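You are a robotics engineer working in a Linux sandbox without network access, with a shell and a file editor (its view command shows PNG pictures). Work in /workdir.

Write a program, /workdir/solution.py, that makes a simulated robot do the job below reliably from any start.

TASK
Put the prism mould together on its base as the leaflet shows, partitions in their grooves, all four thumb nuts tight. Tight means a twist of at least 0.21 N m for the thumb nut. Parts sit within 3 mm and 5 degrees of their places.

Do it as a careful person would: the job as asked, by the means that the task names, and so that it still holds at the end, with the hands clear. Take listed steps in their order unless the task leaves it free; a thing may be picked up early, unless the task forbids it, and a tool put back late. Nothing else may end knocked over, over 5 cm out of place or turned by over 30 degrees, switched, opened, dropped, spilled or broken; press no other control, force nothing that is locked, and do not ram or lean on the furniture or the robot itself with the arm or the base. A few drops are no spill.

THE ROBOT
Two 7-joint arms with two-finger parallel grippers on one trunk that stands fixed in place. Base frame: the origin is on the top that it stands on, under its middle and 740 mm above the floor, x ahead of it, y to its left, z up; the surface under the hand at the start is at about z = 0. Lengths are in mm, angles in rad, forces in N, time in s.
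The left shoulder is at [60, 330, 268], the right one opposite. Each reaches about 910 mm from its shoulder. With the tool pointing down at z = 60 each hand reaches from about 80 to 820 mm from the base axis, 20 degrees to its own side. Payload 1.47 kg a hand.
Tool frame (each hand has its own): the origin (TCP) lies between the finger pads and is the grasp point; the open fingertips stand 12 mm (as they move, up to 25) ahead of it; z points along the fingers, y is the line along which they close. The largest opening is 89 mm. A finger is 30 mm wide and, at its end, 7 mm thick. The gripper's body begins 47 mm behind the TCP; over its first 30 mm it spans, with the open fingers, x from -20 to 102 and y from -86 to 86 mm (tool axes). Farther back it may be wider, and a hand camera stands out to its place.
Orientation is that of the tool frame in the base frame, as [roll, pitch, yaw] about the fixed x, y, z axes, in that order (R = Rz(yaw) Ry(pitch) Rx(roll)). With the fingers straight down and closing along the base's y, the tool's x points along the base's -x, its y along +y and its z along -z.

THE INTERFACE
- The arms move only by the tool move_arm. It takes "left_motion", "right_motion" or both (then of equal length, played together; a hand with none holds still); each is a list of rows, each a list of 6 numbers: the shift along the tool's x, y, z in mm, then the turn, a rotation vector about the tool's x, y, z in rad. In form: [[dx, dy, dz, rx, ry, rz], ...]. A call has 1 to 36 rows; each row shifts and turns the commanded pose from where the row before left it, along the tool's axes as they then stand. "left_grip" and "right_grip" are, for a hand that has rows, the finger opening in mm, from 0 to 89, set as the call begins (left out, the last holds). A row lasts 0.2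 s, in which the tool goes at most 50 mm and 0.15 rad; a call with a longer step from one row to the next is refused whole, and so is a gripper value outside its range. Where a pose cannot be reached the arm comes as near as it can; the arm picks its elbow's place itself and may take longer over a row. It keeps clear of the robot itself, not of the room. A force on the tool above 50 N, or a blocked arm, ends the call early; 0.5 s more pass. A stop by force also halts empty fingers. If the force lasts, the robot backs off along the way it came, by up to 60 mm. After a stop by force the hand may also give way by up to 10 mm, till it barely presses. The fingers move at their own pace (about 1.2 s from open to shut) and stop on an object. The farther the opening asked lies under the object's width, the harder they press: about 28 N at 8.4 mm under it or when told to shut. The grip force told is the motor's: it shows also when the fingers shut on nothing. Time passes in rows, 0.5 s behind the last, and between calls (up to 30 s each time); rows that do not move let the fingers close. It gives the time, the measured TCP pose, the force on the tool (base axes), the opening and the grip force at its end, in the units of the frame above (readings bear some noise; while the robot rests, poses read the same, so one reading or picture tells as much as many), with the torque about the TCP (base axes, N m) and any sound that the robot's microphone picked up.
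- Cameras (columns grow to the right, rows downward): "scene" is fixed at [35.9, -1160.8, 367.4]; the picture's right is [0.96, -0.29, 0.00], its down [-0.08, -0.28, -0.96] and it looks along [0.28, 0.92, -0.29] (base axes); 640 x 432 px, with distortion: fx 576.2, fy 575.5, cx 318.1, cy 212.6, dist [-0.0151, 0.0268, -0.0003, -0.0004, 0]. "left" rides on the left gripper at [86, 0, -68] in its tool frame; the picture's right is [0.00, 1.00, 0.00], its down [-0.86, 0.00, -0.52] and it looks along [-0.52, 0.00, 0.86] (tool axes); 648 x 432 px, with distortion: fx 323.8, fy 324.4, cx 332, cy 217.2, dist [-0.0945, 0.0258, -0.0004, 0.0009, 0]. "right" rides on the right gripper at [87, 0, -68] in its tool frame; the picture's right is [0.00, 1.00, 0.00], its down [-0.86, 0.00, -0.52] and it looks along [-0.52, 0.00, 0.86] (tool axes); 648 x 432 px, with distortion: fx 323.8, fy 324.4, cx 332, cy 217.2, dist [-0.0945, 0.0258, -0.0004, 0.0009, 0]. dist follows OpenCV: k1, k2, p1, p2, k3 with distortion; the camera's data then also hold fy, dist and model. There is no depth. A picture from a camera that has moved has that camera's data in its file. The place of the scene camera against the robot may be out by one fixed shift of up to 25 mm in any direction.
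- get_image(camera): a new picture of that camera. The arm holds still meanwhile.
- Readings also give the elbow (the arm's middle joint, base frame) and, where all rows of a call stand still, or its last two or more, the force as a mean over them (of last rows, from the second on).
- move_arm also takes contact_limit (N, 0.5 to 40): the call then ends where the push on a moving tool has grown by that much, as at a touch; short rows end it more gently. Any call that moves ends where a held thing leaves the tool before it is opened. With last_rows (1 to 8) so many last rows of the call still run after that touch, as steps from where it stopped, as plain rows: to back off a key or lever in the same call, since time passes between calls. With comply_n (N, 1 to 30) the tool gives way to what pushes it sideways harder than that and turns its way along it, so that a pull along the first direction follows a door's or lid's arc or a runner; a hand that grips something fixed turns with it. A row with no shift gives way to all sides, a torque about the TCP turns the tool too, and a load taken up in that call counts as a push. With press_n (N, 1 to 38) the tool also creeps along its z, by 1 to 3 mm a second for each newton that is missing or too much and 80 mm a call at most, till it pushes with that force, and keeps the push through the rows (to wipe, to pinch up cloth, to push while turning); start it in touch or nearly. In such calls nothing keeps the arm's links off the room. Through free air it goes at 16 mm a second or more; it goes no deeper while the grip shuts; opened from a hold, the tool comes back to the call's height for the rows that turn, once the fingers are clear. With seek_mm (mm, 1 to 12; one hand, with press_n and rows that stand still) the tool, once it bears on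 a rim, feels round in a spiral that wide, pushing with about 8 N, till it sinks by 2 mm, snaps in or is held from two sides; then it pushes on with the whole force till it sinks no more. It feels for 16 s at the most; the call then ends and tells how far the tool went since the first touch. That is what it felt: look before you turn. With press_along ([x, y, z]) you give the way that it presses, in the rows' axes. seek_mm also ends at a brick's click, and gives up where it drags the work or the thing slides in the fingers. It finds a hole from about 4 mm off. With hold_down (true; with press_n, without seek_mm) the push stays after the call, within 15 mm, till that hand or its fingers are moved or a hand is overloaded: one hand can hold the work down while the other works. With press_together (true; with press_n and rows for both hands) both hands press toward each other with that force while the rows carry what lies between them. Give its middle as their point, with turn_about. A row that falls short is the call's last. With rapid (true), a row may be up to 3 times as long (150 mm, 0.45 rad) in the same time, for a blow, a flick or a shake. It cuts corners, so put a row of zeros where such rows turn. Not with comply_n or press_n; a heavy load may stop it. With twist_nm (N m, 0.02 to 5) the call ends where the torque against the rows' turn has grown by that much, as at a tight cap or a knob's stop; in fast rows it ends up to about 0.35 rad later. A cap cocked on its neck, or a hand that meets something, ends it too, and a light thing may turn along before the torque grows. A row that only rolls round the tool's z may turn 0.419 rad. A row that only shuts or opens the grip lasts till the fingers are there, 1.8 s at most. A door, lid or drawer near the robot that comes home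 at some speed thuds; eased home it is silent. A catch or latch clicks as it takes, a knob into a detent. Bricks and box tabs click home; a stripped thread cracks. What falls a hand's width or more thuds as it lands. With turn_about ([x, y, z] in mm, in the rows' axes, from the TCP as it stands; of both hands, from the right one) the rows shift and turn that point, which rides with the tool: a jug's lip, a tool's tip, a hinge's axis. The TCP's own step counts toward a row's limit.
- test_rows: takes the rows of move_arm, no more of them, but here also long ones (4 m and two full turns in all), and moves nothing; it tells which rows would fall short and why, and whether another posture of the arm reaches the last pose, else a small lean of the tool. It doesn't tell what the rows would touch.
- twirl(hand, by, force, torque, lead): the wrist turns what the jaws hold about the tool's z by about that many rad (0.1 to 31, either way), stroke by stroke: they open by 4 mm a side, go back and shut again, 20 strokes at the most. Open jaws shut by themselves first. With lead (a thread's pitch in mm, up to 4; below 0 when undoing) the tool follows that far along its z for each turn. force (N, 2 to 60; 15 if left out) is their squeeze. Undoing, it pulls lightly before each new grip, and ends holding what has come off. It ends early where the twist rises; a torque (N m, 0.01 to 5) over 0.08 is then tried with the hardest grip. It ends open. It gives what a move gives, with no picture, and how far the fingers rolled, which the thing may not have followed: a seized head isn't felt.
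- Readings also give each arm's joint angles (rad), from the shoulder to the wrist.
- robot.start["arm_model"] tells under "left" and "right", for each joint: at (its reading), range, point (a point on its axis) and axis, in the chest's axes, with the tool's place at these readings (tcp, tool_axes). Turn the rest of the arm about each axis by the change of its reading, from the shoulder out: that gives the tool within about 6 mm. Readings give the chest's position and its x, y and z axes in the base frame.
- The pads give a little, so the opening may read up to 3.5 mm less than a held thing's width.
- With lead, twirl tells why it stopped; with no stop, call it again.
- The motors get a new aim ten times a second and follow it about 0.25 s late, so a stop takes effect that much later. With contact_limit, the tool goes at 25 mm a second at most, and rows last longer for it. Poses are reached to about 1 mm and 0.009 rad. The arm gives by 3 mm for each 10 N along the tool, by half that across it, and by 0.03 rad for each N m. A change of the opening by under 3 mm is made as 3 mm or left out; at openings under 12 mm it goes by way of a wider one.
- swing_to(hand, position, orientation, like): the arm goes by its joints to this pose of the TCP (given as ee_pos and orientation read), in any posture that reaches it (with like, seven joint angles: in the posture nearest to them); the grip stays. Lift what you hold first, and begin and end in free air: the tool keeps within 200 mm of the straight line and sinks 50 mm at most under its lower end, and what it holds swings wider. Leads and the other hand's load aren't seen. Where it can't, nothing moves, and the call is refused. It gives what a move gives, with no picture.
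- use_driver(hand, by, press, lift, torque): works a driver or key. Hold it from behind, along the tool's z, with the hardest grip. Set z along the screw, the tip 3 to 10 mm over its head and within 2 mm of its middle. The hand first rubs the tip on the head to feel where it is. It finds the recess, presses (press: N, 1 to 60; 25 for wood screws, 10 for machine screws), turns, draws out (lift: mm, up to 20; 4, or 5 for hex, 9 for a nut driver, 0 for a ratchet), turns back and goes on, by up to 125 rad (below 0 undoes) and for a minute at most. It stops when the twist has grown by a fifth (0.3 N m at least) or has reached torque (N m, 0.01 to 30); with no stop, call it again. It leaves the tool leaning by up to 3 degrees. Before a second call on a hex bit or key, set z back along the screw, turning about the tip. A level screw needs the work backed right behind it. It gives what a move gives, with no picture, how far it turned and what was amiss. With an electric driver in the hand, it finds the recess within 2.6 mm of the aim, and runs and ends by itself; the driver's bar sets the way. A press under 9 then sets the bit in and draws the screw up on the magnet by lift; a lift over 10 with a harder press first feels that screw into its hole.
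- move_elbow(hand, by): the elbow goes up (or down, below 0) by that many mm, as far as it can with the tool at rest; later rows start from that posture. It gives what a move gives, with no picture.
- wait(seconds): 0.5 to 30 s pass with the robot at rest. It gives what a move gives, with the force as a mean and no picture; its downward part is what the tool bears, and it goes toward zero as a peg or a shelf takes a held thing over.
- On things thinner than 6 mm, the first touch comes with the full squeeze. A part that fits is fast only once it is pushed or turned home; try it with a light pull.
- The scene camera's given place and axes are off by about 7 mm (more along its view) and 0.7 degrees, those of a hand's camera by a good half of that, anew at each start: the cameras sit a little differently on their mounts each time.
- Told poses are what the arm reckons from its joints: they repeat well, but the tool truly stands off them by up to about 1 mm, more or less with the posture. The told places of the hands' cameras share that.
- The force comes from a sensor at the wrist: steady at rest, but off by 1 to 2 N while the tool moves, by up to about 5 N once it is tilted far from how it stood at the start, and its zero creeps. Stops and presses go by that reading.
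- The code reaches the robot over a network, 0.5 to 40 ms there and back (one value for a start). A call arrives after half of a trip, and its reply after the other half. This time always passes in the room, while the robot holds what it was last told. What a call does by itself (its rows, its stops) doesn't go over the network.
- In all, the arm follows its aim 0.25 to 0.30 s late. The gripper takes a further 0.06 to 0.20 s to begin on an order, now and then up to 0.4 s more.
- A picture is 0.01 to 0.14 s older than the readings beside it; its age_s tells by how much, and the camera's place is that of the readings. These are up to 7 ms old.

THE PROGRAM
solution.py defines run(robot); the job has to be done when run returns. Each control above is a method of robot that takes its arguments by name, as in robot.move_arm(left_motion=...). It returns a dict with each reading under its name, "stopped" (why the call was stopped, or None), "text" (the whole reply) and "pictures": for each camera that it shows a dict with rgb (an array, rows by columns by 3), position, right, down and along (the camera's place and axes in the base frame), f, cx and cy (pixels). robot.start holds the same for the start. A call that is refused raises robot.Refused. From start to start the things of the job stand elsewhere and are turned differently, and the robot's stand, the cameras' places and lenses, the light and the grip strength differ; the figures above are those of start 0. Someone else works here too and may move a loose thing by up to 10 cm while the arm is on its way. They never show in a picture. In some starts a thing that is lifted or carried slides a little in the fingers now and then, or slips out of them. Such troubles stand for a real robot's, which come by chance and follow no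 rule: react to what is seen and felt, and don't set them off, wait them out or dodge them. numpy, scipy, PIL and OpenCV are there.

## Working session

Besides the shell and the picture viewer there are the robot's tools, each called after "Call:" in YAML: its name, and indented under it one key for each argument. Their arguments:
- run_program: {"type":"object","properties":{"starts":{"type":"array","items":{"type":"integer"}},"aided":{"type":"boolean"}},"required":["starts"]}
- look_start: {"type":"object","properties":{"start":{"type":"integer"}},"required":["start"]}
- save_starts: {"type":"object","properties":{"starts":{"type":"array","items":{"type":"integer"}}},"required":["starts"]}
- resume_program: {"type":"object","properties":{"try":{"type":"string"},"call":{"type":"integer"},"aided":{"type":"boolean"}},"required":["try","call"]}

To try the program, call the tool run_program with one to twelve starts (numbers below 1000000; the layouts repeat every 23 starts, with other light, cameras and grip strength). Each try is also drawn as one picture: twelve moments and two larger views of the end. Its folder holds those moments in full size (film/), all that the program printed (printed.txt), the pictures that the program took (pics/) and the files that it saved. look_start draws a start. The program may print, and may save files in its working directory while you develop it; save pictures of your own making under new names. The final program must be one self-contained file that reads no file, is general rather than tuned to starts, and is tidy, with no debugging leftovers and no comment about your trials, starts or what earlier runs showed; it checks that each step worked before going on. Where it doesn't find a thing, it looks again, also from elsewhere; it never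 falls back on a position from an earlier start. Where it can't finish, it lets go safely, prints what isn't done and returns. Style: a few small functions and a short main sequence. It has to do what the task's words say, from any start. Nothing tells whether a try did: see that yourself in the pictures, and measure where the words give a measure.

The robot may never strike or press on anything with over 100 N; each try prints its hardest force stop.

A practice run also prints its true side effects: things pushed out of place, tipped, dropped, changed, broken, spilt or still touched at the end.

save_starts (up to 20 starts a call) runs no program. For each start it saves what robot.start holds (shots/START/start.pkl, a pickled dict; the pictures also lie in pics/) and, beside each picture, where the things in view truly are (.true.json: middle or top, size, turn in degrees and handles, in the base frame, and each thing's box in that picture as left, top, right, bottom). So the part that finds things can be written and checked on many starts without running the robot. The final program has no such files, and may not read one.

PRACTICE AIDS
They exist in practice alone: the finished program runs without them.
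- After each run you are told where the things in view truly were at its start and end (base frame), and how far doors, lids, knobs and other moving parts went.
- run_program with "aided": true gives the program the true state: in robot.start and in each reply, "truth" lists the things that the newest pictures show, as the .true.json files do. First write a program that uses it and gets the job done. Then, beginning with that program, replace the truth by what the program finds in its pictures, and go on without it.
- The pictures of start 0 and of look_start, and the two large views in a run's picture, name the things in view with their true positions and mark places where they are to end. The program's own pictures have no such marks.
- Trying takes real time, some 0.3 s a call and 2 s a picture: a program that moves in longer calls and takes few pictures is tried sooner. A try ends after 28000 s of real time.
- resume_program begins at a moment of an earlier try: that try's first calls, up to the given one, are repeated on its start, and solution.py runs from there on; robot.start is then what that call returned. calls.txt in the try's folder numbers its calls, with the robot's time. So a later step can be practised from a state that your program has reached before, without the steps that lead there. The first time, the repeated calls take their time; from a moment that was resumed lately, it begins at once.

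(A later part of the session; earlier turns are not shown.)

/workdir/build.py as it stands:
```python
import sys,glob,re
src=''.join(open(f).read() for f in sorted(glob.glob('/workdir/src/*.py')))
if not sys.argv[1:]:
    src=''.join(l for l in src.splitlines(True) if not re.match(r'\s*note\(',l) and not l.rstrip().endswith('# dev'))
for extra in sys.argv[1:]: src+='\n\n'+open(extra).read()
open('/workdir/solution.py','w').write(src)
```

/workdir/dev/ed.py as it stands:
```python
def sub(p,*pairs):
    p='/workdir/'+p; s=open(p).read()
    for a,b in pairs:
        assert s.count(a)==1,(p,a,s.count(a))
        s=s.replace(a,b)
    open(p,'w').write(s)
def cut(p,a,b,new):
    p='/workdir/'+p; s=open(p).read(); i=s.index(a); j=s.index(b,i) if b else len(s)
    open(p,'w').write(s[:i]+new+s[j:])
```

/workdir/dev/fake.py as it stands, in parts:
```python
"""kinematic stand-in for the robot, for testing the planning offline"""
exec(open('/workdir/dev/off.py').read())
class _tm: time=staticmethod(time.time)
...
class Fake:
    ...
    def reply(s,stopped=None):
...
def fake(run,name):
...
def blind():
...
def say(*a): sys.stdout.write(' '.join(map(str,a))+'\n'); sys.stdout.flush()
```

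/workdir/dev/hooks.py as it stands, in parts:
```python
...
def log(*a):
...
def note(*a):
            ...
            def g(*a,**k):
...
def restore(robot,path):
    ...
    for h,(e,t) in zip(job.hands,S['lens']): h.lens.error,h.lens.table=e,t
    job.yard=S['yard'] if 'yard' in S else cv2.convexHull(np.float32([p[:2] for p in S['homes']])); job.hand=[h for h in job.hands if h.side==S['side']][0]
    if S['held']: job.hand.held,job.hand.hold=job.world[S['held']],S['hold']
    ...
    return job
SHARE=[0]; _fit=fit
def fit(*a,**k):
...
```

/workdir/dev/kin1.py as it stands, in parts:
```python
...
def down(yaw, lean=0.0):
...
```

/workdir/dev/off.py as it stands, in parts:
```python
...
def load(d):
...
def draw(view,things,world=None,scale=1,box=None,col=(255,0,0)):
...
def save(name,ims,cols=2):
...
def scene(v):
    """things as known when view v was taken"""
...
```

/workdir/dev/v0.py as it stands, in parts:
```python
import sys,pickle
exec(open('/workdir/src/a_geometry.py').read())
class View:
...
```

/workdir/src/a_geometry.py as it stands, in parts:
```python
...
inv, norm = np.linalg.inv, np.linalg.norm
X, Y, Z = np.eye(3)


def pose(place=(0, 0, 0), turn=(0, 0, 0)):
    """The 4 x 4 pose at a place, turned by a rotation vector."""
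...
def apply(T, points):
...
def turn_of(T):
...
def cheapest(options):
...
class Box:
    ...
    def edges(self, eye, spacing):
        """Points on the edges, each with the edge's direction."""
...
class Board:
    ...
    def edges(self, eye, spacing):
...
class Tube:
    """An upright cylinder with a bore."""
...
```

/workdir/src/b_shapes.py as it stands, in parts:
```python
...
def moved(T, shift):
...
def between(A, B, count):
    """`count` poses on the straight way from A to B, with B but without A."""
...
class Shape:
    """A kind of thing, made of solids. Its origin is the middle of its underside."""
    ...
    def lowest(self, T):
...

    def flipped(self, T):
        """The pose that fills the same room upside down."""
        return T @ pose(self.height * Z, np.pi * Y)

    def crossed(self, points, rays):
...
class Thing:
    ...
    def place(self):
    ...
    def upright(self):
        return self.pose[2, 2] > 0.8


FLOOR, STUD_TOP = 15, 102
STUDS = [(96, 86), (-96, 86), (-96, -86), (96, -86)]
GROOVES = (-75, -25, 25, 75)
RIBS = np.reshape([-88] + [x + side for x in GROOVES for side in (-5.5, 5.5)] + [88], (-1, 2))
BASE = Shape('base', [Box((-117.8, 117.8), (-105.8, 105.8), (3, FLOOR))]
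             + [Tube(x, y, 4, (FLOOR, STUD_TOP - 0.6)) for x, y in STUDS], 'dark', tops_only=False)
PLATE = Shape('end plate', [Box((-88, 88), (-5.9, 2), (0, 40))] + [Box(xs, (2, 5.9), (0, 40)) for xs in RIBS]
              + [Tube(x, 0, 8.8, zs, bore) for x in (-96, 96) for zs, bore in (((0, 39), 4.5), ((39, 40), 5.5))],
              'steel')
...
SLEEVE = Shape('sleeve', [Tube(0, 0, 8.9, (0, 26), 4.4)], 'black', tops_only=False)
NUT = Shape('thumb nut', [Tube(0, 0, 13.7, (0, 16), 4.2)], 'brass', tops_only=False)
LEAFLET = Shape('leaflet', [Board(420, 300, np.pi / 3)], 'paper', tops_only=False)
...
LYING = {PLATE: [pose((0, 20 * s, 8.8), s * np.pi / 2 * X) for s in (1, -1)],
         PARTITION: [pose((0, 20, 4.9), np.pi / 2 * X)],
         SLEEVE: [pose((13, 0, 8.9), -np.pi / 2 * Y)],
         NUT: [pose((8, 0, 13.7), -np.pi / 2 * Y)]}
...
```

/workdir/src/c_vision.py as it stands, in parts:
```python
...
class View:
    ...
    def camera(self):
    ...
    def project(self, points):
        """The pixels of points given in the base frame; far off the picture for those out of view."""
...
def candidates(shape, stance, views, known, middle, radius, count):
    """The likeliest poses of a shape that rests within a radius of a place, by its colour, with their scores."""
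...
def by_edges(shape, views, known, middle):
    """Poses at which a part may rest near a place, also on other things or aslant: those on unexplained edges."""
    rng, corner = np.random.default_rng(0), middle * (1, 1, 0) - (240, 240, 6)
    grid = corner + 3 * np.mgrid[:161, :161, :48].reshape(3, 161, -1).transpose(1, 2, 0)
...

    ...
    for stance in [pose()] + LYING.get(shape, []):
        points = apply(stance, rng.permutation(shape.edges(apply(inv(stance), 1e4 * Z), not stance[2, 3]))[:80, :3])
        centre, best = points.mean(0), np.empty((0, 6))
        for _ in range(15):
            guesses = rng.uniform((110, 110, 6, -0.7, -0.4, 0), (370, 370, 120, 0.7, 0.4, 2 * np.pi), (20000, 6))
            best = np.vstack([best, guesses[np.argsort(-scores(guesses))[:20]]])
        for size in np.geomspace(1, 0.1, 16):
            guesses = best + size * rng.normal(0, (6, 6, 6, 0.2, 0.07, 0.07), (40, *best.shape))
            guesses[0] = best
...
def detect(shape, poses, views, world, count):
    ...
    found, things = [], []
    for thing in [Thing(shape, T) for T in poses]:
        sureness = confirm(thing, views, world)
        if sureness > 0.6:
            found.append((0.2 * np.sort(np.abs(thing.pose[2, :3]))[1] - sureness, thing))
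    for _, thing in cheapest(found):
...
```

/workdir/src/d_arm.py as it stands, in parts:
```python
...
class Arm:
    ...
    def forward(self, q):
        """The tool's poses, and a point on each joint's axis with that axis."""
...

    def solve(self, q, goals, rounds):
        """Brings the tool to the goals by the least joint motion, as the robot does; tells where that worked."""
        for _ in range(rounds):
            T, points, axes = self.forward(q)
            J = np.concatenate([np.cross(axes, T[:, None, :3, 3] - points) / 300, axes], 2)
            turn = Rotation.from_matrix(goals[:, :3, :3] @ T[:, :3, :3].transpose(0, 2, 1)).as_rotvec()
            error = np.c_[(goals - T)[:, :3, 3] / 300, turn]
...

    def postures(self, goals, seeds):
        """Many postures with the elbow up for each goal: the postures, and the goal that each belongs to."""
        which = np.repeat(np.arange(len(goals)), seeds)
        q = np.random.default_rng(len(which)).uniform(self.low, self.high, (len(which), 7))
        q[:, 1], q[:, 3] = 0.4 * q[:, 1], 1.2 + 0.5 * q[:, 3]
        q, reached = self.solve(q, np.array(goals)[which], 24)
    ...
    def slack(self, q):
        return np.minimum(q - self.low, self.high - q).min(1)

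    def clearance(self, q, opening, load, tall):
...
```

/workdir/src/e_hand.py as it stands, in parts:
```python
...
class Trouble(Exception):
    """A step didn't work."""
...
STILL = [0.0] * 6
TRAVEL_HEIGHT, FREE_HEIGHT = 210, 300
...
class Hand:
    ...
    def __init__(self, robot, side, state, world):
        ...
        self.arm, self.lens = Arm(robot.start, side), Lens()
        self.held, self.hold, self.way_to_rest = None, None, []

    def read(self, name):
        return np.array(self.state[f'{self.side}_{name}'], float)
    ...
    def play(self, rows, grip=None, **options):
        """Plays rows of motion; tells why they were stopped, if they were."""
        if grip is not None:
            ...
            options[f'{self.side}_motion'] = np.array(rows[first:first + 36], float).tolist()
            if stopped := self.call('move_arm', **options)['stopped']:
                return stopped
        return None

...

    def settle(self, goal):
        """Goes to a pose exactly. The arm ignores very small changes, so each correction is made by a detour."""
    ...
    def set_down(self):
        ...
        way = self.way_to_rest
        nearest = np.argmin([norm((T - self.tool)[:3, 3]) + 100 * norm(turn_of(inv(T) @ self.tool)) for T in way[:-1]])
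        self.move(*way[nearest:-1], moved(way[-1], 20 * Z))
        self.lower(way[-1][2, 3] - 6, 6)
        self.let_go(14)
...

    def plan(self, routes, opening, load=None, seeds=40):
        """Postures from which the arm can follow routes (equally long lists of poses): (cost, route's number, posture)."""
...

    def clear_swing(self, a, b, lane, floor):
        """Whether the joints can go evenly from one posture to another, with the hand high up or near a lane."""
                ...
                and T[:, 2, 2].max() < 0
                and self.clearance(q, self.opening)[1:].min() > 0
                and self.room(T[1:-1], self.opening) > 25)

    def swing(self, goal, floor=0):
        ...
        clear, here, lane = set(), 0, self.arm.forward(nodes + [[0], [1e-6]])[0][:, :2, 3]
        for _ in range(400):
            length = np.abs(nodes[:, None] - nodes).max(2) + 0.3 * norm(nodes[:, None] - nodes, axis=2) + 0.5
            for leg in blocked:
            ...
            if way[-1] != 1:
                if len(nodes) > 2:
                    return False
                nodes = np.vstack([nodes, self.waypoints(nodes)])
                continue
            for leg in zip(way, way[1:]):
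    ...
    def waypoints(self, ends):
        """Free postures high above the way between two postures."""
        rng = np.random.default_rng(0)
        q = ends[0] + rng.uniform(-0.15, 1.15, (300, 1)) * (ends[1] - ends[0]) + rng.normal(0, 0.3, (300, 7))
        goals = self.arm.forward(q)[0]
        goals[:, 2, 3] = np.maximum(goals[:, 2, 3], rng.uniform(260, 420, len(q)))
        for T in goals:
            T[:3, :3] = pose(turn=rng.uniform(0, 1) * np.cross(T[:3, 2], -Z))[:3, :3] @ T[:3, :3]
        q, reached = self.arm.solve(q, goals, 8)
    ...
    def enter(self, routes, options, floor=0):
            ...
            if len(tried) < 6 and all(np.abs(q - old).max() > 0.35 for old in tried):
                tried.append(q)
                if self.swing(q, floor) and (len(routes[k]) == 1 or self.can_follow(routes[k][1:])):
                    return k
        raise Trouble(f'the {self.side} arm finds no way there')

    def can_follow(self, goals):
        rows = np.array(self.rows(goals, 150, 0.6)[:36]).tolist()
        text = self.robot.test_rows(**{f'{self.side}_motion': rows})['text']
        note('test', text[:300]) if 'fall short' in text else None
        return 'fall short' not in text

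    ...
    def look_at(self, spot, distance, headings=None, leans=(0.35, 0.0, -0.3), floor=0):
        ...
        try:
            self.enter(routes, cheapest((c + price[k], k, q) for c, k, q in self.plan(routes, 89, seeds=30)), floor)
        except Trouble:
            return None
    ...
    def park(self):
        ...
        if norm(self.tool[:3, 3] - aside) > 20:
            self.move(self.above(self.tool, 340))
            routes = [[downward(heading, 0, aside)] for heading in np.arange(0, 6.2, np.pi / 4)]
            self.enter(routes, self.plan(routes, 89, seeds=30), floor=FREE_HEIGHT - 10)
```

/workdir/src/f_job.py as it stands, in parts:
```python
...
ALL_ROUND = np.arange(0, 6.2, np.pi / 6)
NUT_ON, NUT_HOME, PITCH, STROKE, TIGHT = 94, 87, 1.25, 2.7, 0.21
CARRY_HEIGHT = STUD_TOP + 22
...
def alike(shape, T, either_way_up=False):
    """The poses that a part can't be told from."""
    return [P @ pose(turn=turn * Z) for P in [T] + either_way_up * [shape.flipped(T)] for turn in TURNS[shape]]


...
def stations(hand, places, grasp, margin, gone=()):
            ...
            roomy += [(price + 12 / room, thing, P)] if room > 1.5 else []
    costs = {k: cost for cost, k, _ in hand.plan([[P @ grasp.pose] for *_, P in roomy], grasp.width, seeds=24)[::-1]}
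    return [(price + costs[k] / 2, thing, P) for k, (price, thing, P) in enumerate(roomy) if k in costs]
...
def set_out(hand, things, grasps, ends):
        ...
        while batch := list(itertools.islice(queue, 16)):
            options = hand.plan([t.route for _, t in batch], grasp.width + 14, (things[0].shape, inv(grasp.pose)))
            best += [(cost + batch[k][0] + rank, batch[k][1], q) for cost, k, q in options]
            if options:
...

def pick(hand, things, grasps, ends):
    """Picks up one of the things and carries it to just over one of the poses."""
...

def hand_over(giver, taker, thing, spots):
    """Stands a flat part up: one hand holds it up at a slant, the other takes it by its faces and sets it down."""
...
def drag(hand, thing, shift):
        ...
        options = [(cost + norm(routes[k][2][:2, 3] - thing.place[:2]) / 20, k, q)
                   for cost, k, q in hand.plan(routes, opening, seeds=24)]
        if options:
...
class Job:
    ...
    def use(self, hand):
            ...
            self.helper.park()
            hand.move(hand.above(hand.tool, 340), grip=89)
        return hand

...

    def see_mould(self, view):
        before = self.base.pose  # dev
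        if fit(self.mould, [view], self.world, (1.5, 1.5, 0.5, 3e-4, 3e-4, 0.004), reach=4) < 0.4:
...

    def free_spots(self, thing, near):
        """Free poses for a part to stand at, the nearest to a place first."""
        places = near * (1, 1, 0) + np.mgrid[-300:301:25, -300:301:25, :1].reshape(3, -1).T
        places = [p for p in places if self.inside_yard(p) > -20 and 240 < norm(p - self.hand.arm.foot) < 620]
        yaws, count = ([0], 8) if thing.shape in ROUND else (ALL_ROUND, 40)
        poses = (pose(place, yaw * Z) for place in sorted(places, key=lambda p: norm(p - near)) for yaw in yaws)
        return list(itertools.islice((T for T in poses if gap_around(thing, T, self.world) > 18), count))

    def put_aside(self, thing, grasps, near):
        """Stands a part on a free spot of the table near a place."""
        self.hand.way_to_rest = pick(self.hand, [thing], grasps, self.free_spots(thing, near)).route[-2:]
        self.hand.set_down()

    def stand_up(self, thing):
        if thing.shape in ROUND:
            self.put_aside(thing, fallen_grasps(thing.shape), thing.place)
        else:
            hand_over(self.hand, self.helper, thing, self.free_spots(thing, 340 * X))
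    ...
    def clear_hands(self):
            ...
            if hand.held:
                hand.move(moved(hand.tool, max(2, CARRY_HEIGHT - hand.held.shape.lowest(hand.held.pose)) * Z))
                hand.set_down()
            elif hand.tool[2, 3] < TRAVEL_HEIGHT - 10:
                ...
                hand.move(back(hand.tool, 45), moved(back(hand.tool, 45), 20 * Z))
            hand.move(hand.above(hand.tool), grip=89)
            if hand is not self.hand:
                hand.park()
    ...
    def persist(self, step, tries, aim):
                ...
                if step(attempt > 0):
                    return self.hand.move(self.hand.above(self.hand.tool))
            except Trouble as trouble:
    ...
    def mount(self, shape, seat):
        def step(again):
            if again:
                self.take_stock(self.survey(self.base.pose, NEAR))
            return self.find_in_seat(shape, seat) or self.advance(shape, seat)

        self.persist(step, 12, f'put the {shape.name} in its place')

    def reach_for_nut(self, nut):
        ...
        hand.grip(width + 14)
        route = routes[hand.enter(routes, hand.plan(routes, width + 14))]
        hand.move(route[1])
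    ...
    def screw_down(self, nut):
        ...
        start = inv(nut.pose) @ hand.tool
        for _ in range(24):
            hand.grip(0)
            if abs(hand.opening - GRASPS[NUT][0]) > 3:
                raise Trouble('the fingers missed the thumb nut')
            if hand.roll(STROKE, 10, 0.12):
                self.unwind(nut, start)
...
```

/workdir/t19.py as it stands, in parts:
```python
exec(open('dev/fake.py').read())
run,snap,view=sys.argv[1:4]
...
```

View /workdir/v/a.png

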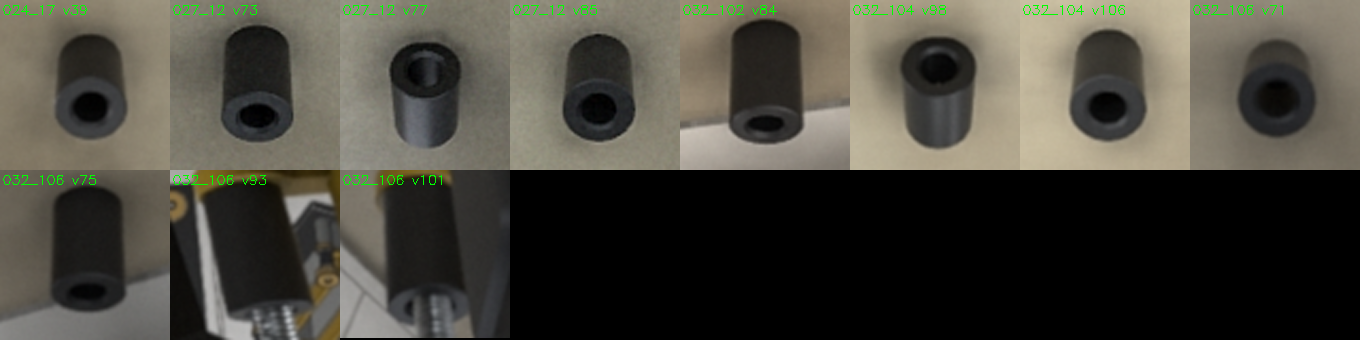

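```bash
cd /workdir && grep -v "swing" runs/032_start106/log.txt | sed -n '/c265/,/snapshot 12/p' | sed -E "s/\('lea[^)]*\), //; s/\('thu[^)]*\),? ?//g; s/np.float32//g" | cut -c1-250
```

```text
[v43 c265] trip sleeve [ 466. -567.    0.] [ 223. -366.   61.] lean 0.00 cost 20.93
[v44 c267] hover 0.90 D[ 0.18  0.72 -0.16] r[-0.1 -0.2  0.8]
[v44 c270] gripped 17.60 27.0 [0.1 0.2 0.1] D[ 0.22  0.14 -0.02] r[-1.7  2.1 -1.6]
[v45 c271] held 0.68 D[-0.57  0.25  0.13] r[-1.7  2.  -1.6] 0.32 17.60
[v46 c273] TROUBLE the sleeve slipped out of the fingers [ 442. -529.  162.] 404.10 
[v56 c308] stock [('sle', 511, -592, 0, array([ 0., -0.,  1.])), ('sle', 535, -497, 0, array([0., 0., 1.])), ('sle_', 398, -400, 10, array([ 0.02,  1.  , -0.05]))]
[v56 c308] stock [('sle', 511, -592, 0, array([ 0., -0.,  1.])), ('sle', 535, -497, 0, array([0., 0., 1.])), ('sle_', 398, -400, 10, array([ 0.02,  1.  , -0.05]))]
[v56 c311] drag sleeve 0 [ 386. -398.   48.] [ 0.  0. -1.] [ -0. -35.   0.]
[v70 c366] stock [('sle', 511, -592, 0, array([ 0., -0.,  1.])), ('sle', 534, -498, 0, array([0., 0., 1.])), ), ('sle_', 403, -421, 10, array([0.04, 1.  , 0.01])), ), ), )]
[v70 c366] stock [('sle', 511, -592, 0, array([ 0., -0.,  1.])), ('sle', 534, -498, 0, array([0., 0., 1.])), ), ('sle_', 403, -421, 10, array([0.04, 1.  , 0.01])), ), ), )]
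[v70 c370] trip sleeve [ 511. -592.    0.] [ 223. -366.   61.] lean -0.25 cost 22.81
[v71 c372] hover 0.91 D[ 0.62  0.04 -0.09] r[ 0.  -0.2  0.6]
[v71 c375] gripped 17.60 28.0 [ 0.1 -0.1 -0.2] D[0.39 0.35 0.67] r[ 1.7 -0.5  0.9]
[v72 c376] held 0.66 D[-0.24  0.52  0.07] r[ 1.7 -0.9  0.9] 0.45 17.60
[v73 c379] slide [(0.55), (0.57), (0.23), (0.2), (0.17)] D[ 0.03 -0.02 -0.32] r[-0.  -0.1  0. ]
[v73 c379] mould 0.79 D[ 1.32 -0.47 -0.6 ] r[-0.   0.   2.1]
[v73 c384] aimed D[ 0.02 -0.44 -0.65] r[-2.9  1.4  4.9] [ 0.2  0.  -0.3] [ 0.    0.05 -0.05]
[v73 c391] felt [-0.35  0.19 -0.33] [-0.1  0.   0.7] [ 0.    0.06 -0.03]
[v74 c395] mould 0.86 D[ 0.07  0.01 -0.31] r[-0.   0.1 -0.6]
[v74 c395] placed [0.81 0.68 0.53] D[ 0.31 -0.04 -0.  ] r[-0.   0.1  0. ]
#### snapshot 9 call 396 clock 585.8
[v74 c399] trip sleeve [ 534. -498.    0.] [ 395. -365.   60.] lean 0.43 cost 17.37
[v75 c401] hover 0.88 D[ 0.59  0.42 -0.28] r[ 0.  -0.2  0.6]
[v75 c404] gripped 17.60 27.9 [-1.2 -0.2 -0.6] D[-0.13  0.45 -0.19] r[-0.3  0.7 -0.5]
[v76 c405] held 0.76 D[-1.02  0.42 -0.15] r[-0.2  0.6 -0.5] 0.42 17.60
[v77 c408] slide [(0.78), (0.34), (0.19), (0.11), (0.07)] D[-0.    0.01  0.45] r[ 0. -0.  0.]
[v77 c408] mould 0.88 D[-0.57  0.53  0.33] r[-0.2 -0.  -0.6]
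[v77 c412] aimed D[-0.01  0.3   0.34] r[ 2.8  0.4 -0.1] [-0.9 -0.2 -0.8] [ 0.09 -0.1  -0.08]
[v77 c419] felt [0.5  0.55 0.5 ] [-0.9  0.2  0.1] [ 0.13 -0.12 -0.08]
[v78 c423] mould 0.88 D[ 0.02 -0.11  0.17] r[-0.2 -0.   0.1]
[v78 c423] placed [0.67 0.37 0.4 ] D[-0.02 -0.24 -0.01] r[-0.1 -0.   0. ]
#### snapshot 10 call 424 clock 620.6
[v78 c427] drag sleeve 0 [ 390. -419.   49.] [ 0.  0. -1.] [-30. -17.   0.]
[v92 c480] stock [), ), ), ('sle_', 379, -430, 10, array([ 0.,  1., -0.])), )]
[v92 c480] stock [), ), ), ('sle_', 379, -430, 10, array([ 0.,  1., -0.])), )]
[v92 c483] trip sleeve [ 379. -430.   10.] [ 379. -430.    0.] lean -0.94 cost 15.08
[v93 c485] hover 0.76 D[-0.16  0.9  -0.47] r[-10.6   0.1   0. ]
[v93 c488] gripped 16.80 27.8 [-0.8 -0.1 -0.5] D[1.24 0.58 0.37] r[ 1.  -1.9 -1.8]
[v94 c489] held 0.67 D[-0.33  0.67  0.1 ] r[ 0.9 -1.7 -1.8] 0.67 16.80
[v100 c516] stock [), ), ), ('sle', 378, -429, 1, array([0., 0., 1.])), )]
[v100 c516] stock [), ), ), ('sle', 378, -429, 1, array([0., 0., 1.])), )]
[v100 c519] trip sleeve [ 378. -429.    1.] [ 395. -174.   61.] lean 0.00 cost 16.00
[v101 c521] hover 0.88 D[ 0.3   0.42 -0.1 ] r[-0.  -0.3  1.1]
[v101 c524] gripped 17.60 28.2 [-0.6 -0.6 -0.4] D[-0.    0.15 -0.75] r[-2.5 -3.8 -3. ]
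[v102 c525] held 0.70 D[-0.68  0.33  0.04] r[-2.6 -3.9 -3. ] 0.42 17.60
[v103 c528] slide [(0.59), (0.17), (0.17), (0.17), (0.12)] D[0.04 0.02 0.15] r[ 0. -0.  0.]
[v103 c528] mould 0.82 D[-0.42 -0.18  0.26] r[ 0.   0.1 -0.5]
[v103 c529] aimed D[ 0.15  0.19 -0.08] r[ 2.1 -1.7 -2.1] [-0.5 -0.7 -0.5] [ 0.12 -0.06 -0.02]
[v103 c536] felt [-0.06  0.24  0.12] [0.1 0.  0.5] [ 0.16 -0.11 -0.01]
[v104 c540] mould 0.87 D[-0.46  0.17  0.11] r[ 0.  -0.2 -2.5]
[v104 c540] placed [0.9  0.69 0.49] D[0.21 0.45 0.  ] r[-0.1 -0.  -0. ]
#### snapshot 11 call 541 clock 789.4
[v104 c546] trip thumb nut [ 150. -497.    2.] [ 223. -174.   94.] lean 0.00 cost 17.54
[v105 c548] hover 0.80 D[-0.62  0.27 -0.28] r[-0.   0.3  0.4]
[v105 c551] gripped 27.20 27.4 [-0.3 -0.4 -0.2] D[-0.1   0.8  -0.13] r[-1.1 -0.1 -1.1]
[v106 c552] held 0.60 D[-0.13  0.84  0.22] r[-1.1  0.3 -1.1] 0.87 27.20
[v107 c556] slide [(0.57), (0.16), (0.19), (0.2), (0.31)] D[ 0.   -0.02 -0.17] r[-0. -0. -0.]
[v107 c556] mould 0.70 D[-0.21 -0.84 -0.34] r[ 0.1 -0.  -0.9]
[v107 c557] aimed D[0.11 0.26 0.27] r[-3.2  4.7 -0.8] [-0.6 -0.5 -1. ] [ 0.1  -0.08 -0.03]
[v107 c562] felt [-0.34  1.12  1.87] [ 0.   0.1 -0.2] [ 0.11 -0.09 -0.04]
[v108 c566] mould 0.80 D[-0.21 -0.11 -0.38] r[ 0.1 -0.1  1.8]
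[v108 c566] placed [0.64 0.58 0.42] D[0.7  0.72 0.04] r[-0.1  0.1  0. ]
[v109 c572] mould 0.81 D[-0.46  0.57  0.23] r[-0.  -0.2 -1.7]
[v109 c579] unwound 2.70 6.71 D[ 0.   -0.1   0.14] r[-1.2  3.  -4. ]
[v109 c584] unwound 2.71 6.17 D[ 0.4  -0.2   0.68] r[ 2. -5. -2.]
[v109 c589] unwound 2.70 5.63 D[-0.5  -0.4   0.01] r[ 2.  0. -2.]
[v109 c594] unwound 2.70 5.09 D[-0.    0.2   0.25] r[-1.2 -2.  -2. ]
[v109 c599] unwound 2.71 4.56 D[-0.61 -0.89  0.59] r[-8.2 -6.  -9. ]
[v109 c604] unwound 2.71 4.02 D[0.4  0.3  0.33] r[ 4.  0. -5.]
[v109 c609] unwound 2.71 3.48 D[0.4  0.   0.77] r[-3.2 -4.  -5. ]
[v109 c614] unwound 2.71 2.94 D[-0.5  0.3 -0.7] r[ 0.8 -2.  -9. ]
[v109 c619] unwound 2.71 2.40 D[-0.1   0.1  -0.16] r[-1.2  2.  -0. ]
[v109 c624] unwound 2.71 1.86 D[-0.2  -0.1   0.38] r[ 4. -4.  2.]
[v109 c629] unwound 2.70 1.32 D[ 0.4  -0.5  -0.38] r[ 1. -3. -2.]
[v109 c634] unwound 2.70 0.79 D[-0.3  -0.4  -0.35] r[ 1. -5. -9.]
[v109 c639] unwound 2.71 0.25 D[-0.3  -0.2   0.29] r[ 7. -4. -5.]
[v109 c644] unwound 2.69 0.00 D[ 0.5  -0.4   0.15] r[ 0.8 -5.  -4. ]
[v109 c649] snug [0.   0.21 0.24 0.28 0.32]
#### snapshot 12 call 652 clock 957.1
```

```bash
cd /workdir && grep -v "swing\|stock" runs/032_start104/log.txt | sed -n '/c49\]/,/snapshot 1 /p' | cut -c1-120; cat > t20.py <<'E'
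exec(open('dev/off.py').read())
D,V=load('032_start104'); ims=[]
for k in (11,24,25,26,27,33,34,35,36):
    W,h=scene(V[k]); n=min([t for t in W if t.shape is PLATE],key=lambda t:norm(t.place-V[k].rec['tool'][:3,3]))
    for x in (-96,96):
        eye=apply(inv(n.pose),V[k].camera[:3,3]); z=40 if eye[2]>20 else 0
        u=V[k].project(apply(n.pose,np.array([x,0,z]))).astype(int); r=32
        if (u>r).all() and u[0]<648-r and u[1]<432-r:
            im=draw(V[k],[],W,220/(2*r),(u[0]-r,u[1]-r,u[0]+r,u[1]+r)); cv2.putText(im,'v%d z%d'%(k,z),(2,14),0,.45,(0,255,0),1); ims.append(im)
save('a',ims,6)
E
python3 t20.py
```

```text
[v13 c49] TROUBLE the end plate slipped out of the fingers [ 224. -380.  163.] 94.80 
[v23 c89] trip end plate [ 271. -381.   22.] [300. -60. 150.] lean 0.00 cost 19.21
[v24 c91] hover 0.91 D[-1.4   0.25 -0.31] r[-0.3  0.3 -0.2]
[v24 c94] gripped 40.30 27.6 [-2.  -1.3  8.8] D[0.29 0.56 2.29] r[-9.3  0.6 -2.8]
[v25 c95] held 0.89 D[-0.06  0.2   0.07] r[-9.3 -1.  -1.6] -19.66 40.30
[v26 c98] slide [np.float32(0.85), np.float32(0.83), np.float32(0.14), np.float32(0.07), np.float32(-0.01)] D[-0.01 -0.0
[v26 c102] trip end plate [301. -58. 148.] [265. -50.   0.] lean 0.00 cost 16.02
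[v26 c106] gripped 12.00 28.2 [-0.1 -2.2  1.1] D[-0.38 -1.02  0.35] r[ 6.7  1.2 -7.2]
[v32 c143] trip end plate [263. -51.  -0.] [ 224. -370.   14.] lean -0.25 cost 18.59
[v33 c145] hover 0.98 D[-0.21  0.07 -0.16] r[-0.  -0.3  1.5]
[v33 c148] gripped 12.00 27.9 [ 0.6 -0.1  0.5] D[ 0.37 -0.63 -0.13] r[-3.4 -1.   0.4]
[v34 c149] held 0.91 D[-0.04  0.22  0.15] r[-3.4 -1.1  0.9] 0.36 12.00
[v35 c153] slide [np.float32(0.95), np.float32(0.94), np.float32(0.9), np.float32(0.91), np.float32(0.72)] D[-0.03  0.11
[v35 c153] mould 0.86 D[ 0.13  0.17 -0.18] r[ 0.  -0.1 -0.9]
[v35 c155] aimed D[-0.35  0.33  0.96] r[ 1.7 -0.8  0.3] [-0.2 -0.1 -6.5] [ 0.09 -0.04  0.01]
[v35 c162] felt [ 0.63 -0.5   0.92] [-0.5  0.1 -6.1] [ 0.05 -0.02 -0.04]
[v36 c166] mould 0.87 D[0.22 0.15 0.11] r[-0.  -0.1  1. ]
[v36 c166] placed [0.97 0.8  0.69] D[0.42 0.7  0.23] r[-0.2  1.1 -0.5]
#### snapshot 1 call 167 clock 294.5
```

View /workdir/v/a.png

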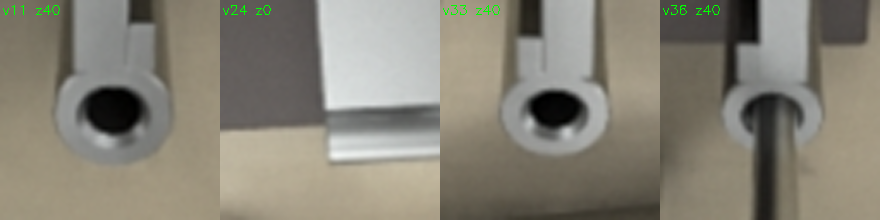

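```bash
cd /workdir && python3 - <<'E'
exec(open('dev/ed.py').read())
sub('src/a_geometry.py',("X, Y, Z = np.eye(3)\n","X, Y, Z = np.eye(3)\nRANDOM = np.random.default_rng(0)\n"))
sub('src/b_shapes.py',
 ("NUT = Shape('thumb nut', [Tube(0, 0, 13.7, (0, 16), 4.2)], 'brass', tops_only=False)",
  "NUT = Shape('thumb nut', [Tube(0, 0, 9, (0, 4), 5.2), Tube(0, 0, 13.7, (4, 16), 4.2)], 'brass', tops_only=False)"),
 ('''    def flipped(self, T):
        """The pose that fills the same room upside down."""
        return T @ pose(self.height * Z, np.pi * Y)
''','''    def flipped(self, T):
        """The pose that fills the same room upside down. Only on a nut, by its collar, does that show."""
        return T @ pose(self.height * Z, np.pi * Y)
'''),
 ('''        return self.pose[2, 2] > 0.8
''','''        return self.pose[2, 2] > 0.8

    @property
    def upside_down(self):
        return self.pose[2, 2] < -0.8
'''))
sub('src/c_vision.py',
 ("rng, corner = np.random.default_rng(0), middle * (1, 1, 0) - (240, 240, 6)","corner = middle * (1, 1, 0) - (240, 240, 6)"),
 ("points = apply(stance, rng.permutation(shape.edges(apply(inv(stance), 1e4 * Z), not stance[2, 3]))[:80, :3])",
  "points = shape.edges(apply(inv(stance), 1e4 * Z), not stance[2, 3])\n        points = apply(stance, RANDOM.permutation(points)[:80, :3])"),
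 ("guesses = rng.uniform(","guesses = RANDOM.uniform("),("size * rng.normal(","size * RANDOM.normal("),
 ("    for thing in [Thing(shape, T) for T in poses]:\n","    for thing in [Thing(shape, P) for T in poses for P in [T] + (shape is NUT) * [shape.flipped(T)]]:\n"),
 ("found.append((0.2 * np.sort(np.abs(thing.pose[2, :3]))[1] - sureness, thing))",
  "found.append((0.2 * np.sort(np.abs(thing.pose[2, :3]))[1] + 0.05 * thing.upside_down - sureness, thing))"))
sub('src/d_arm.py',
 ('''    def solve(self, q, goals, rounds):''','''    def jacobian(self, q):
        """The tool's poses, and how each joint moves the tool."""
        T, points, axes = self.forward(q)
        return T, np.concatenate([np.cross(axes, T[:, None, :3, 3] - points) / 300, axes], 2)

    def solve(self, q, goals, rounds):'''),
 ('''            T, points, axes = self.forward(q)
            J = np.concatenate([np.cross(axes, T[:, None, :3, 3] - points) / 300, axes], 2)
''','''            T, J = self.jacobian(q)
'''),
 ('''    def postures(self, goals, seeds):''','''    def postures(self, goals, tries):'''),
 ('''        which = np.repeat(np.arange(len(goals)), seeds)
        q = np.random.default_rng(len(which)).uniform(self.low, self.high, (len(which), 7))
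''','''        which = np.arange(max(tries, 24 * len(goals))) % len(goals)
        q = RANDOM.uniform(self.low, self.high, (len(which), 7))
'''),
 ('''        return np.minimum(q - self.low, self.high - q).min(1)
''','''        """How far the joints are from their ends."""
        return np.minimum(q - self.low, self.high - q).min(1)

    def agility(self, q):
        """How far the arm is from a singular posture, near which its joints turn unforeseeably."""
        return np.linalg.svd(self.jacobian(q)[1], compute_uv=False)[:, -1]
'''))
sub('src/e_hand.py',
 ("        self.held, self.hold, self.way_to_rest = None, None, []\n",
  "        self.held, self.hold, self.way_to_rest = None, None, []\n        self.entry, self.shunned = None, []\n"),
 ('''        """Plays rows of motion; tells why they were stopped, if they were."""''','''        """Plays rows of motion; tells why they ended early, if they did."""'''),
 ('''            if stopped := self.call('move_arm', **options)['stopped']:
                return stopped
''','''            reply = self.call('move_arm', **options)
            if reply['stopped'] or 'short by' in reply['text']:
                return reply['stopped'] or 'out of reach'
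'''),
 ('''    def settle(self, goal):''','''    def rise(self, height=TRAVEL_HEIGHT):
        """Opens the fingers and goes up to a height, or as far as the arm can."""
        self.play(self.rows([self.above(self.tool, height)], 35) + [STILL], 89)

    def settle(self, goal):'''),
 ('''        nearest = np.argmin([norm((T - self.tool)[:3, 3]) + 100 * norm(turn_of(inv(T) @ self.tool)) for T in way[:-1]])
        self.move(*way[nearest:-1], moved(way[-1], 20 * Z))
''','''        off = [norm((T - self.tool)[:3, 3]) + 100 * norm(turn_of(inv(T) @ self.tool)) - k for k, T in enumerate(way)]
        self.move(*way[np.argmin(off) + 1:-1], moved(way[-1], 20 * Z))
'''),
 ('''                and self.clearance(q, self.opening)[1:].min() > 0
''','''                and (gaps := self.clearance(q, self.opening)).min() > min(0, gaps[0] - 3)
'''),
 ("        for _ in range(400):\n","        for _ in range(1000):\n"),
 ('''                if len(nodes) > 2:
                    return False
                nodes = np.vstack([nodes, self.waypoints(nodes)])
''','''                if len(nodes) > 120:
                    return False
                nodes = np.vstack([nodes, self.waypoints(nodes[[here, 1]])])
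'''),
 ('''        rng = np.random.default_rng(0)
        q = ends[0] + rng.uniform(-0.15, 1.15, (300, 1)) * (ends[1] - ends[0]) + rng.normal(0, 0.3, (300, 7))
''','''        q = ends[0] + RANDOM.uniform(-0.15, 1.15, (300, 1)) * (ends[1] - ends[0]) + RANDOM.normal(0, 0.3, (300, 7))
'''),
 ("rng.uniform(260, 420, len(q))","RANDOM.uniform(260, 420, len(q))"),("rng.uniform(0, 1)","RANDOM.uniform(0, 1)"),
 ('''                tried.append(q)
''','''                tried.append(q)
                self.entry = q
'''),
 ('''    def can_follow(self, goals):
''','''    def can_follow(self, goals):
        """Asks the robot whether the arm gets through the goals; if not, the posture it set out from is shunned."""
'''),
 ('''        note('test', text[:300]) if 'fall short' in text else None
        return''','''        if 'fall short' in text:
            note('test', text[:300])
            self.shunned.append(self.entry)
        return'''),
 ("self.plan(routes, 89, seeds=30)), floor)\n        except","self.plan(routes, 89)), floor)\n        except"),
 ("            self.move(self.above(self.tool, 340))\n","            self.rise(340)\n"),
 ("self.plan(routes, 89, seeds=30), floor=FREE_HEIGHT - 10)","self.plan(routes, 89), floor=FREE_HEIGHT - 10)"))
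cut('src/e_hand.py',"    def plan(self, routes","    def clear_swing",'''    def plan(self, routes, opening, load=None, tries=800):
        """Postures from which the arm can follow routes (equally long lists of poses): (cost, route number, posture)."""
        if not routes:
            return []
        q, which = self.arm.postures([route[-1] for route in routes], tries)
        dense = np.array([[route[-1]] + [T for a, b in zip(route[::-1], route[-2::-1]) for T in between(a, b, 3)]
                          for route in routes])
        least = np.tile((40, 0.45, 0.4), (len(q), 1))
        for goals in dense.transpose(1, 0, 2, 3):
            if len(q):
                q, reached = self.arm.solve(q, goals[which], 4)
                margins = np.c_[self.clearance(q, opening, load), self.arm.slack(q), self.arm.agility(q)]
                good = reached & (margins > (2, 0.07, 0)).all(1)
                q, which, least = q[good], which[good], np.minimum(least, margins)[good]
        if not len(q):
            return []
        tight = ((25, 0.25, 0.4) / (least + (5, 0, 0))).sum(1)
        way = np.abs(q - self.read('joint angles')) @ (0.3, 0.2, 0.2, 0.1, 0.4, 0.3, 0.1)
        low_elbow = np.maximum(0, 500 - self.arm.forward(q)[1][:, 3, 2]) / 80
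        shunned = sum(4 * (np.abs(q - old).max(1) < 0.35) for old in self.shunned)
        return cheapest(zip(tight + way + low_elbow + shunned, which, q))

''')
sub('src/f_job.py',
 ("94, 87, 1.25, 2.7, 0.21","94, 87, 1.25, 2.2, 0.21"),
 ('''    return [P @ pose(turn=turn * Z) for P in [T] + either_way_up * [shape.flipped(T)] for turn in TURNS[shape]]
''','''    ways_up = [T, shape.flipped(T)] if either_way_up and shape is not NUT else [T]
    return [P @ pose(turn=turn * Z) for P in ways_up for turn in TURNS[shape]]
'''),
 ("grasp.width, seeds=24)[::-1]}","grasp.width)[::-1]}"),
 ("            options = hand.plan([t.route for _, t in batch], grasp.width + 14, (things[0].shape, inv(grasp.pose)))\n",
  "            load = things[0].shape, inv(grasp.pose)\n            options = hand.plan([t.route for _, t in batch], grasp.width + 14, load, tries=2400)\n"),
 ("hand.plan(routes, opening, seeds=24)]","hand.plan(routes, opening)]"),
 ("            hand.move(hand.above(hand.tool, 340), grip=89)\n","            hand.rise(340)\n"),
 ("            hand.move(hand.above(hand.tool), grip=89)\n","            hand.rise()\n"),
 ("return self.hand.move(self.hand.above(self.hand.tool))","return self.hand.rise()"),
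 ('''                hand.move(moved(hand.tool, max(2, CARRY_HEIGHT - hand.held.shape.lowest(hand.held.pose)) * Z))
''','''                if (lift := CARRY_HEIGHT - hand.held.shape.lowest(hand.held.pose)) > 5:
                    hand.move(moved(hand.tool, lift * Z))
'''),
 ("hand.plan(routes, width + 14))]","hand.plan(routes, width + 14, tries=2400))]"),
 ("        for _ in range(24):\n            hand.grip(0)","        for _ in range(28):\n            hand.grip(0)"),
 ("hand.roll(STROKE, 10, 0.12)","hand.roll(STROKE, 8, 0.12)"),
 ('''    def free_spots(self, thing, near):
        """Free poses for a part to stand at, the nearest to a place first."""''','''    def free_spots(self, thing, near, stance=pose()):
        """Free poses for a part to rest at, the nearest to a place first."""'''),
 ('''        yaws, count = ([0], 8) if thing.shape in ROUND else (ALL_ROUND, 40)
        poses = (pose(place, yaw * Z) for place in sorted(places, key=lambda p: norm(p - near)) for yaw in yaws)
''','''        yaws, count = ([0], 8) if thing.shape in ROUND and not stance[2, 3] else (ALL_ROUND, 40)
        poses = (pose(p, yaw * Z) @ stance for p in sorted(places, key=lambda p: norm(p - near)) for yaw in yaws)
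'''),
 ('''    def put_aside(self, thing, grasps, near):
        """Stands a part on a free spot of the table near a place."""
        self.hand.way_to_rest = pick(self.hand, [thing], grasps, self.free_spots(thing, near)).route[-2:]
''','''    def put_aside(self, thing, grasps, near, stance=pose()):
        """Sets a part on a free spot of the table near a place."""
        self.hand.way_to_rest = pick(self.hand, [thing], grasps, self.free_spots(thing, near, stance)).route[-2:]
'''),
 ('''        if thing.shape in ROUND:
            self.put_aside(thing, fallen_grasps(thing.shape), thing.place)
''','''        """Turns a fallen part upright. A nut that is upside down gets half way, onto its rim."""
        if thing.shape is NUT and thing.upside_down:
            grasps = [Grasp(width, NUT.flipped(pose()) @ T) for width, T in fallen_grasps(NUT)]
            self.put_aside(thing, grasps, thing.place, LYING[NUT][0])
        elif thing.shape in ROUND:
            self.put_aside(thing, fallen_grasps(thing.shape), thing.place)
'''),
 ('''            if again:
                self.take_stock(self.survey(self.base.pose, NEAR))
''','''            if again:
                views = self.survey(self.base.pose, NEAR)
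                self.find_mould(views)
                self.take_stock(views)
'''),
 ('''    def see_mould(self, view):
''','''    def find_mould(self, views):
        """Makes sure of the mould's place from afar, in case it has been shifted."""
        others, guesses = [thing for thing in self.world if thing not in self.mould], []
        found = [T for _, T in candidates(BASE, pose(), views, others, self.base.place, 150, 2)]
        for T in [self.base.pose] + found:
            T = T @ pose(turn=np.pi * (T[:3, 0] @ self.base.pose[:3, 0] < 0) * Z)
            guess = [Thing(part.shape, T @ inv(self.base.pose) @ part.pose) for part in self.mould]
            guesses.append((-fit(guess, views, others + guess, (8, 8, 0.01, 3e-4, 3e-4, 0.05), reach=8), guess))
        note('find mould', [round(-g[0], 2) for g in guesses], self.base.pose, cheapest(guesses)[0][1][0].pose)
        for part, guess in zip(self.mould, cheapest(guesses)[0][1]):
            part.pose = guess.pose

    def see_mould(self, view):
'''))
cut('src/f_job.py',"def pick(hand","def hand_over",'''def see_part(hand, thing):
    """Finds from just over it how a part rests: where, and for a nut also which way up."""
    view, before, others = hand.look(), thing.pose, [t for t in hand.world if t is not thing]
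    share, flipped = fit([thing], [view], others, reach=8), Thing(NUT, NUT.flipped(before))
    note('hover', share, before, thing.pose)
    if thing.shape is NUT and fit([flipped], [view], others, reach=8) > max(share, 0.55):
        thing.pose = flipped.pose
        raise Trouble('the thumb nut is the other way up')
    note('flipped', SHARE[0]) if thing.shape is NUT else None
    if share < 0.55:
        thing.doubted = True
        raise Trouble(f'the {thing.shape.name} is not where it was')
    if thing.shape in ROUND and (thing.upright or thing.upside_down):
        thing.pose = moved(before, thing.place - before[:3, 3])


def pick(hand, things, grasps, ends):
    """Picks up one of the things and carries it to just over one of the poses."""
    trip = set_out(hand, things, grasps, ends)
    see_part(hand, trip.thing)
    hand.clasp(trip.thing, trip.grasp)
    if not hand.can_follow(trip.route[3:]):
        hand.let_go(14)
        raise Trouble(f"the {hand.side} arm can't carry the {trip.thing.shape.name} in this posture")
    hand.way_to_rest = trip.route[:1:-1]
    see_held(hand, hand.look())
    hand.move(*trip.route[3:-1])
    return trip


''')
E
grep -n "seeds\|rng" src/*.py; python3 build.py dev/hooks.py dev/run_a.py && python3 -c "import solution"
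cat > t21.py <<'E'
# swing benchmark on pairs of postures that were really used
exec(open('dev/fake.py').read())
import re
job,robot=fake('032_start111','11'); blind(); h=job.hand
Q=[]
for f in glob.glob('runs/032_*/log.txt'):
    for l in open(f):
        m=re.match(r'\s*swing right ok \[(.*?)\] \[(.*?)\]',l)
        if m and abs(float(m.group(2).split()[2])-210)<3: Q.append(np.array(m.group(1).split(),float))
Q=np.array(Q); Q=Q[h.clearance(Q,42)>-5]; Q=Q[[h.room([T],42)>25 for T in h.arm.forward(Q)[0]]]; say(len(Q))
rng=np.random.default_rng(1); pairs=[(np.array([1.93,0.78,-2.15,2.43,-2.48,-1.28,-2.69]),np.array([2.06,-1.04,-0.99,2.48,2.33,-1.46,-2.15]))]*4+[Q[rng.integers(len(Q),size=2)] for _ in range(int(sys.argv[1]))]
robot.w['right']=42; res=[]
for a,b in pairs:
    robot.q['right']=a; h.state.update(robot.reply()); robot.path=[]; t=time.time(); ok=h.swing(b); res.append((ok,len(robot.path),time.time()-t))
    if not ok: say('fail',a,b,'%.1f'%res[-1][2])
res=np.array(res); say('ok',res[:,0].mean(),'legs',np.bincount(res[:,1].astype(int)),'time',res[:,2].mean(),res[:,2].max())
E
python3 t21.py 120
```

```text
src/a_geometry.py:17:RANDOM = np.random.default_rng(0)
206
fail [ 1.12 -0.66 -2.02  1.56  2.53 -1.31 -0.82] [-0.41 -0.9   0.8   2.62 -2.26 -1.3   1.53] 1.7
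fail [ 0.95  0.52 -2.25  2.39 -2.71 -1.13 -2.1 ] [-0.35  0.8   1.78  2.06 -0.71  1.77 -2.93] 1.4
fail [ 0.95  0.52 -2.25  2.39 -2.71 -1.13 -2.1 ] [ 2.04 -0.83 -2.06  1.28  2.43 -1.43 -0.61] 1.4
fail [ 0.47 -0.8  -0.99  2.44  2.47 -1.29  2.49] [-0.01  0.87 -1.17  1.29 -2.35 -1.46 -2.67] 1.5
ok 0.967741935483871 legs [ 4 27 44 22 19  7  1] time 0.23548330030133646 1.6540882587432861
```

```bash
cd /workdir && cp src/e_hand.py /tmp/e_keep.py && python3 - <<'E'
exec(open('dev/ed.py').read())
sub('src/e_hand.py',("        goals = self.arm.forward(q)[0]\n","        q[::2, (1, 5)] *= 0.2\n        goals = self.arm.forward(q)[0]\n"))
E
python3 t21.py 200; cp src/e_hand.py /tmp/e_hub.py; cp /tmp/e_keep.py src/e_hand.py;  python3 t21.py 200
```

```text
206
fail [ 1.81 -0.8  -0.83  2.63 -0.55  0.95 -0.22] [ 0.07 -0.61 -1.12  2.3   2.55 -1.2   0.32] 1.7
fail [ 0.76 -0.69  0.38  2.63 -2.72 -0.86  2.68] [ 1.65 -0.57 -1.63  1.94  2.53 -1.23 -1.33] 1.6
fail [ 2.08 -0.92 -2.17  1.02  2.42 -1.5  -1.32] [-0.3   0.47 -0.6   1.55  0.28  1.21  2.2 ] 2.2
ok 0.9852941176470589 legs [ 3 48 61 44 41  6  1] time 0.22125188159007653 2.2479681968688965
206
fail [ 1.12 -0.66 -2.02  1.56  2.53 -1.31 -0.82] [-0.41 -0.9   0.8   2.62 -2.26 -1.3   1.53] 1.6
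fail [ 0.95  0.52 -2.25  2.39 -2.71 -1.13 -2.1 ] [-0.35  0.8   1.78  2.06 -0.71  1.77 -2.93] 1.5
fail [ 0.95  0.52 -2.25  2.39 -2.71 -1.13 -2.1 ] [ 2.04 -0.83 -2.06  1.28  2.43 -1.43 -0.61] 1.5
fail [ 0.47 -0.8  -0.99  2.44  2.47 -1.29  2.49] [-0.01  0.87 -1.17  1.29 -2.35 -1.46 -2.67] 1.7
fail [-1.73 -0.73  0.88  2.48 -2.48 -1.22  0.34] [ 1.85 -0.62 -2.25  1.44  2.61 -1.07  0.17] 1.6
ok 0.9754901960784313 legs [ 5 48 64 40 36 10  1] time 0.2294336954752604 1.6557941436767578
```

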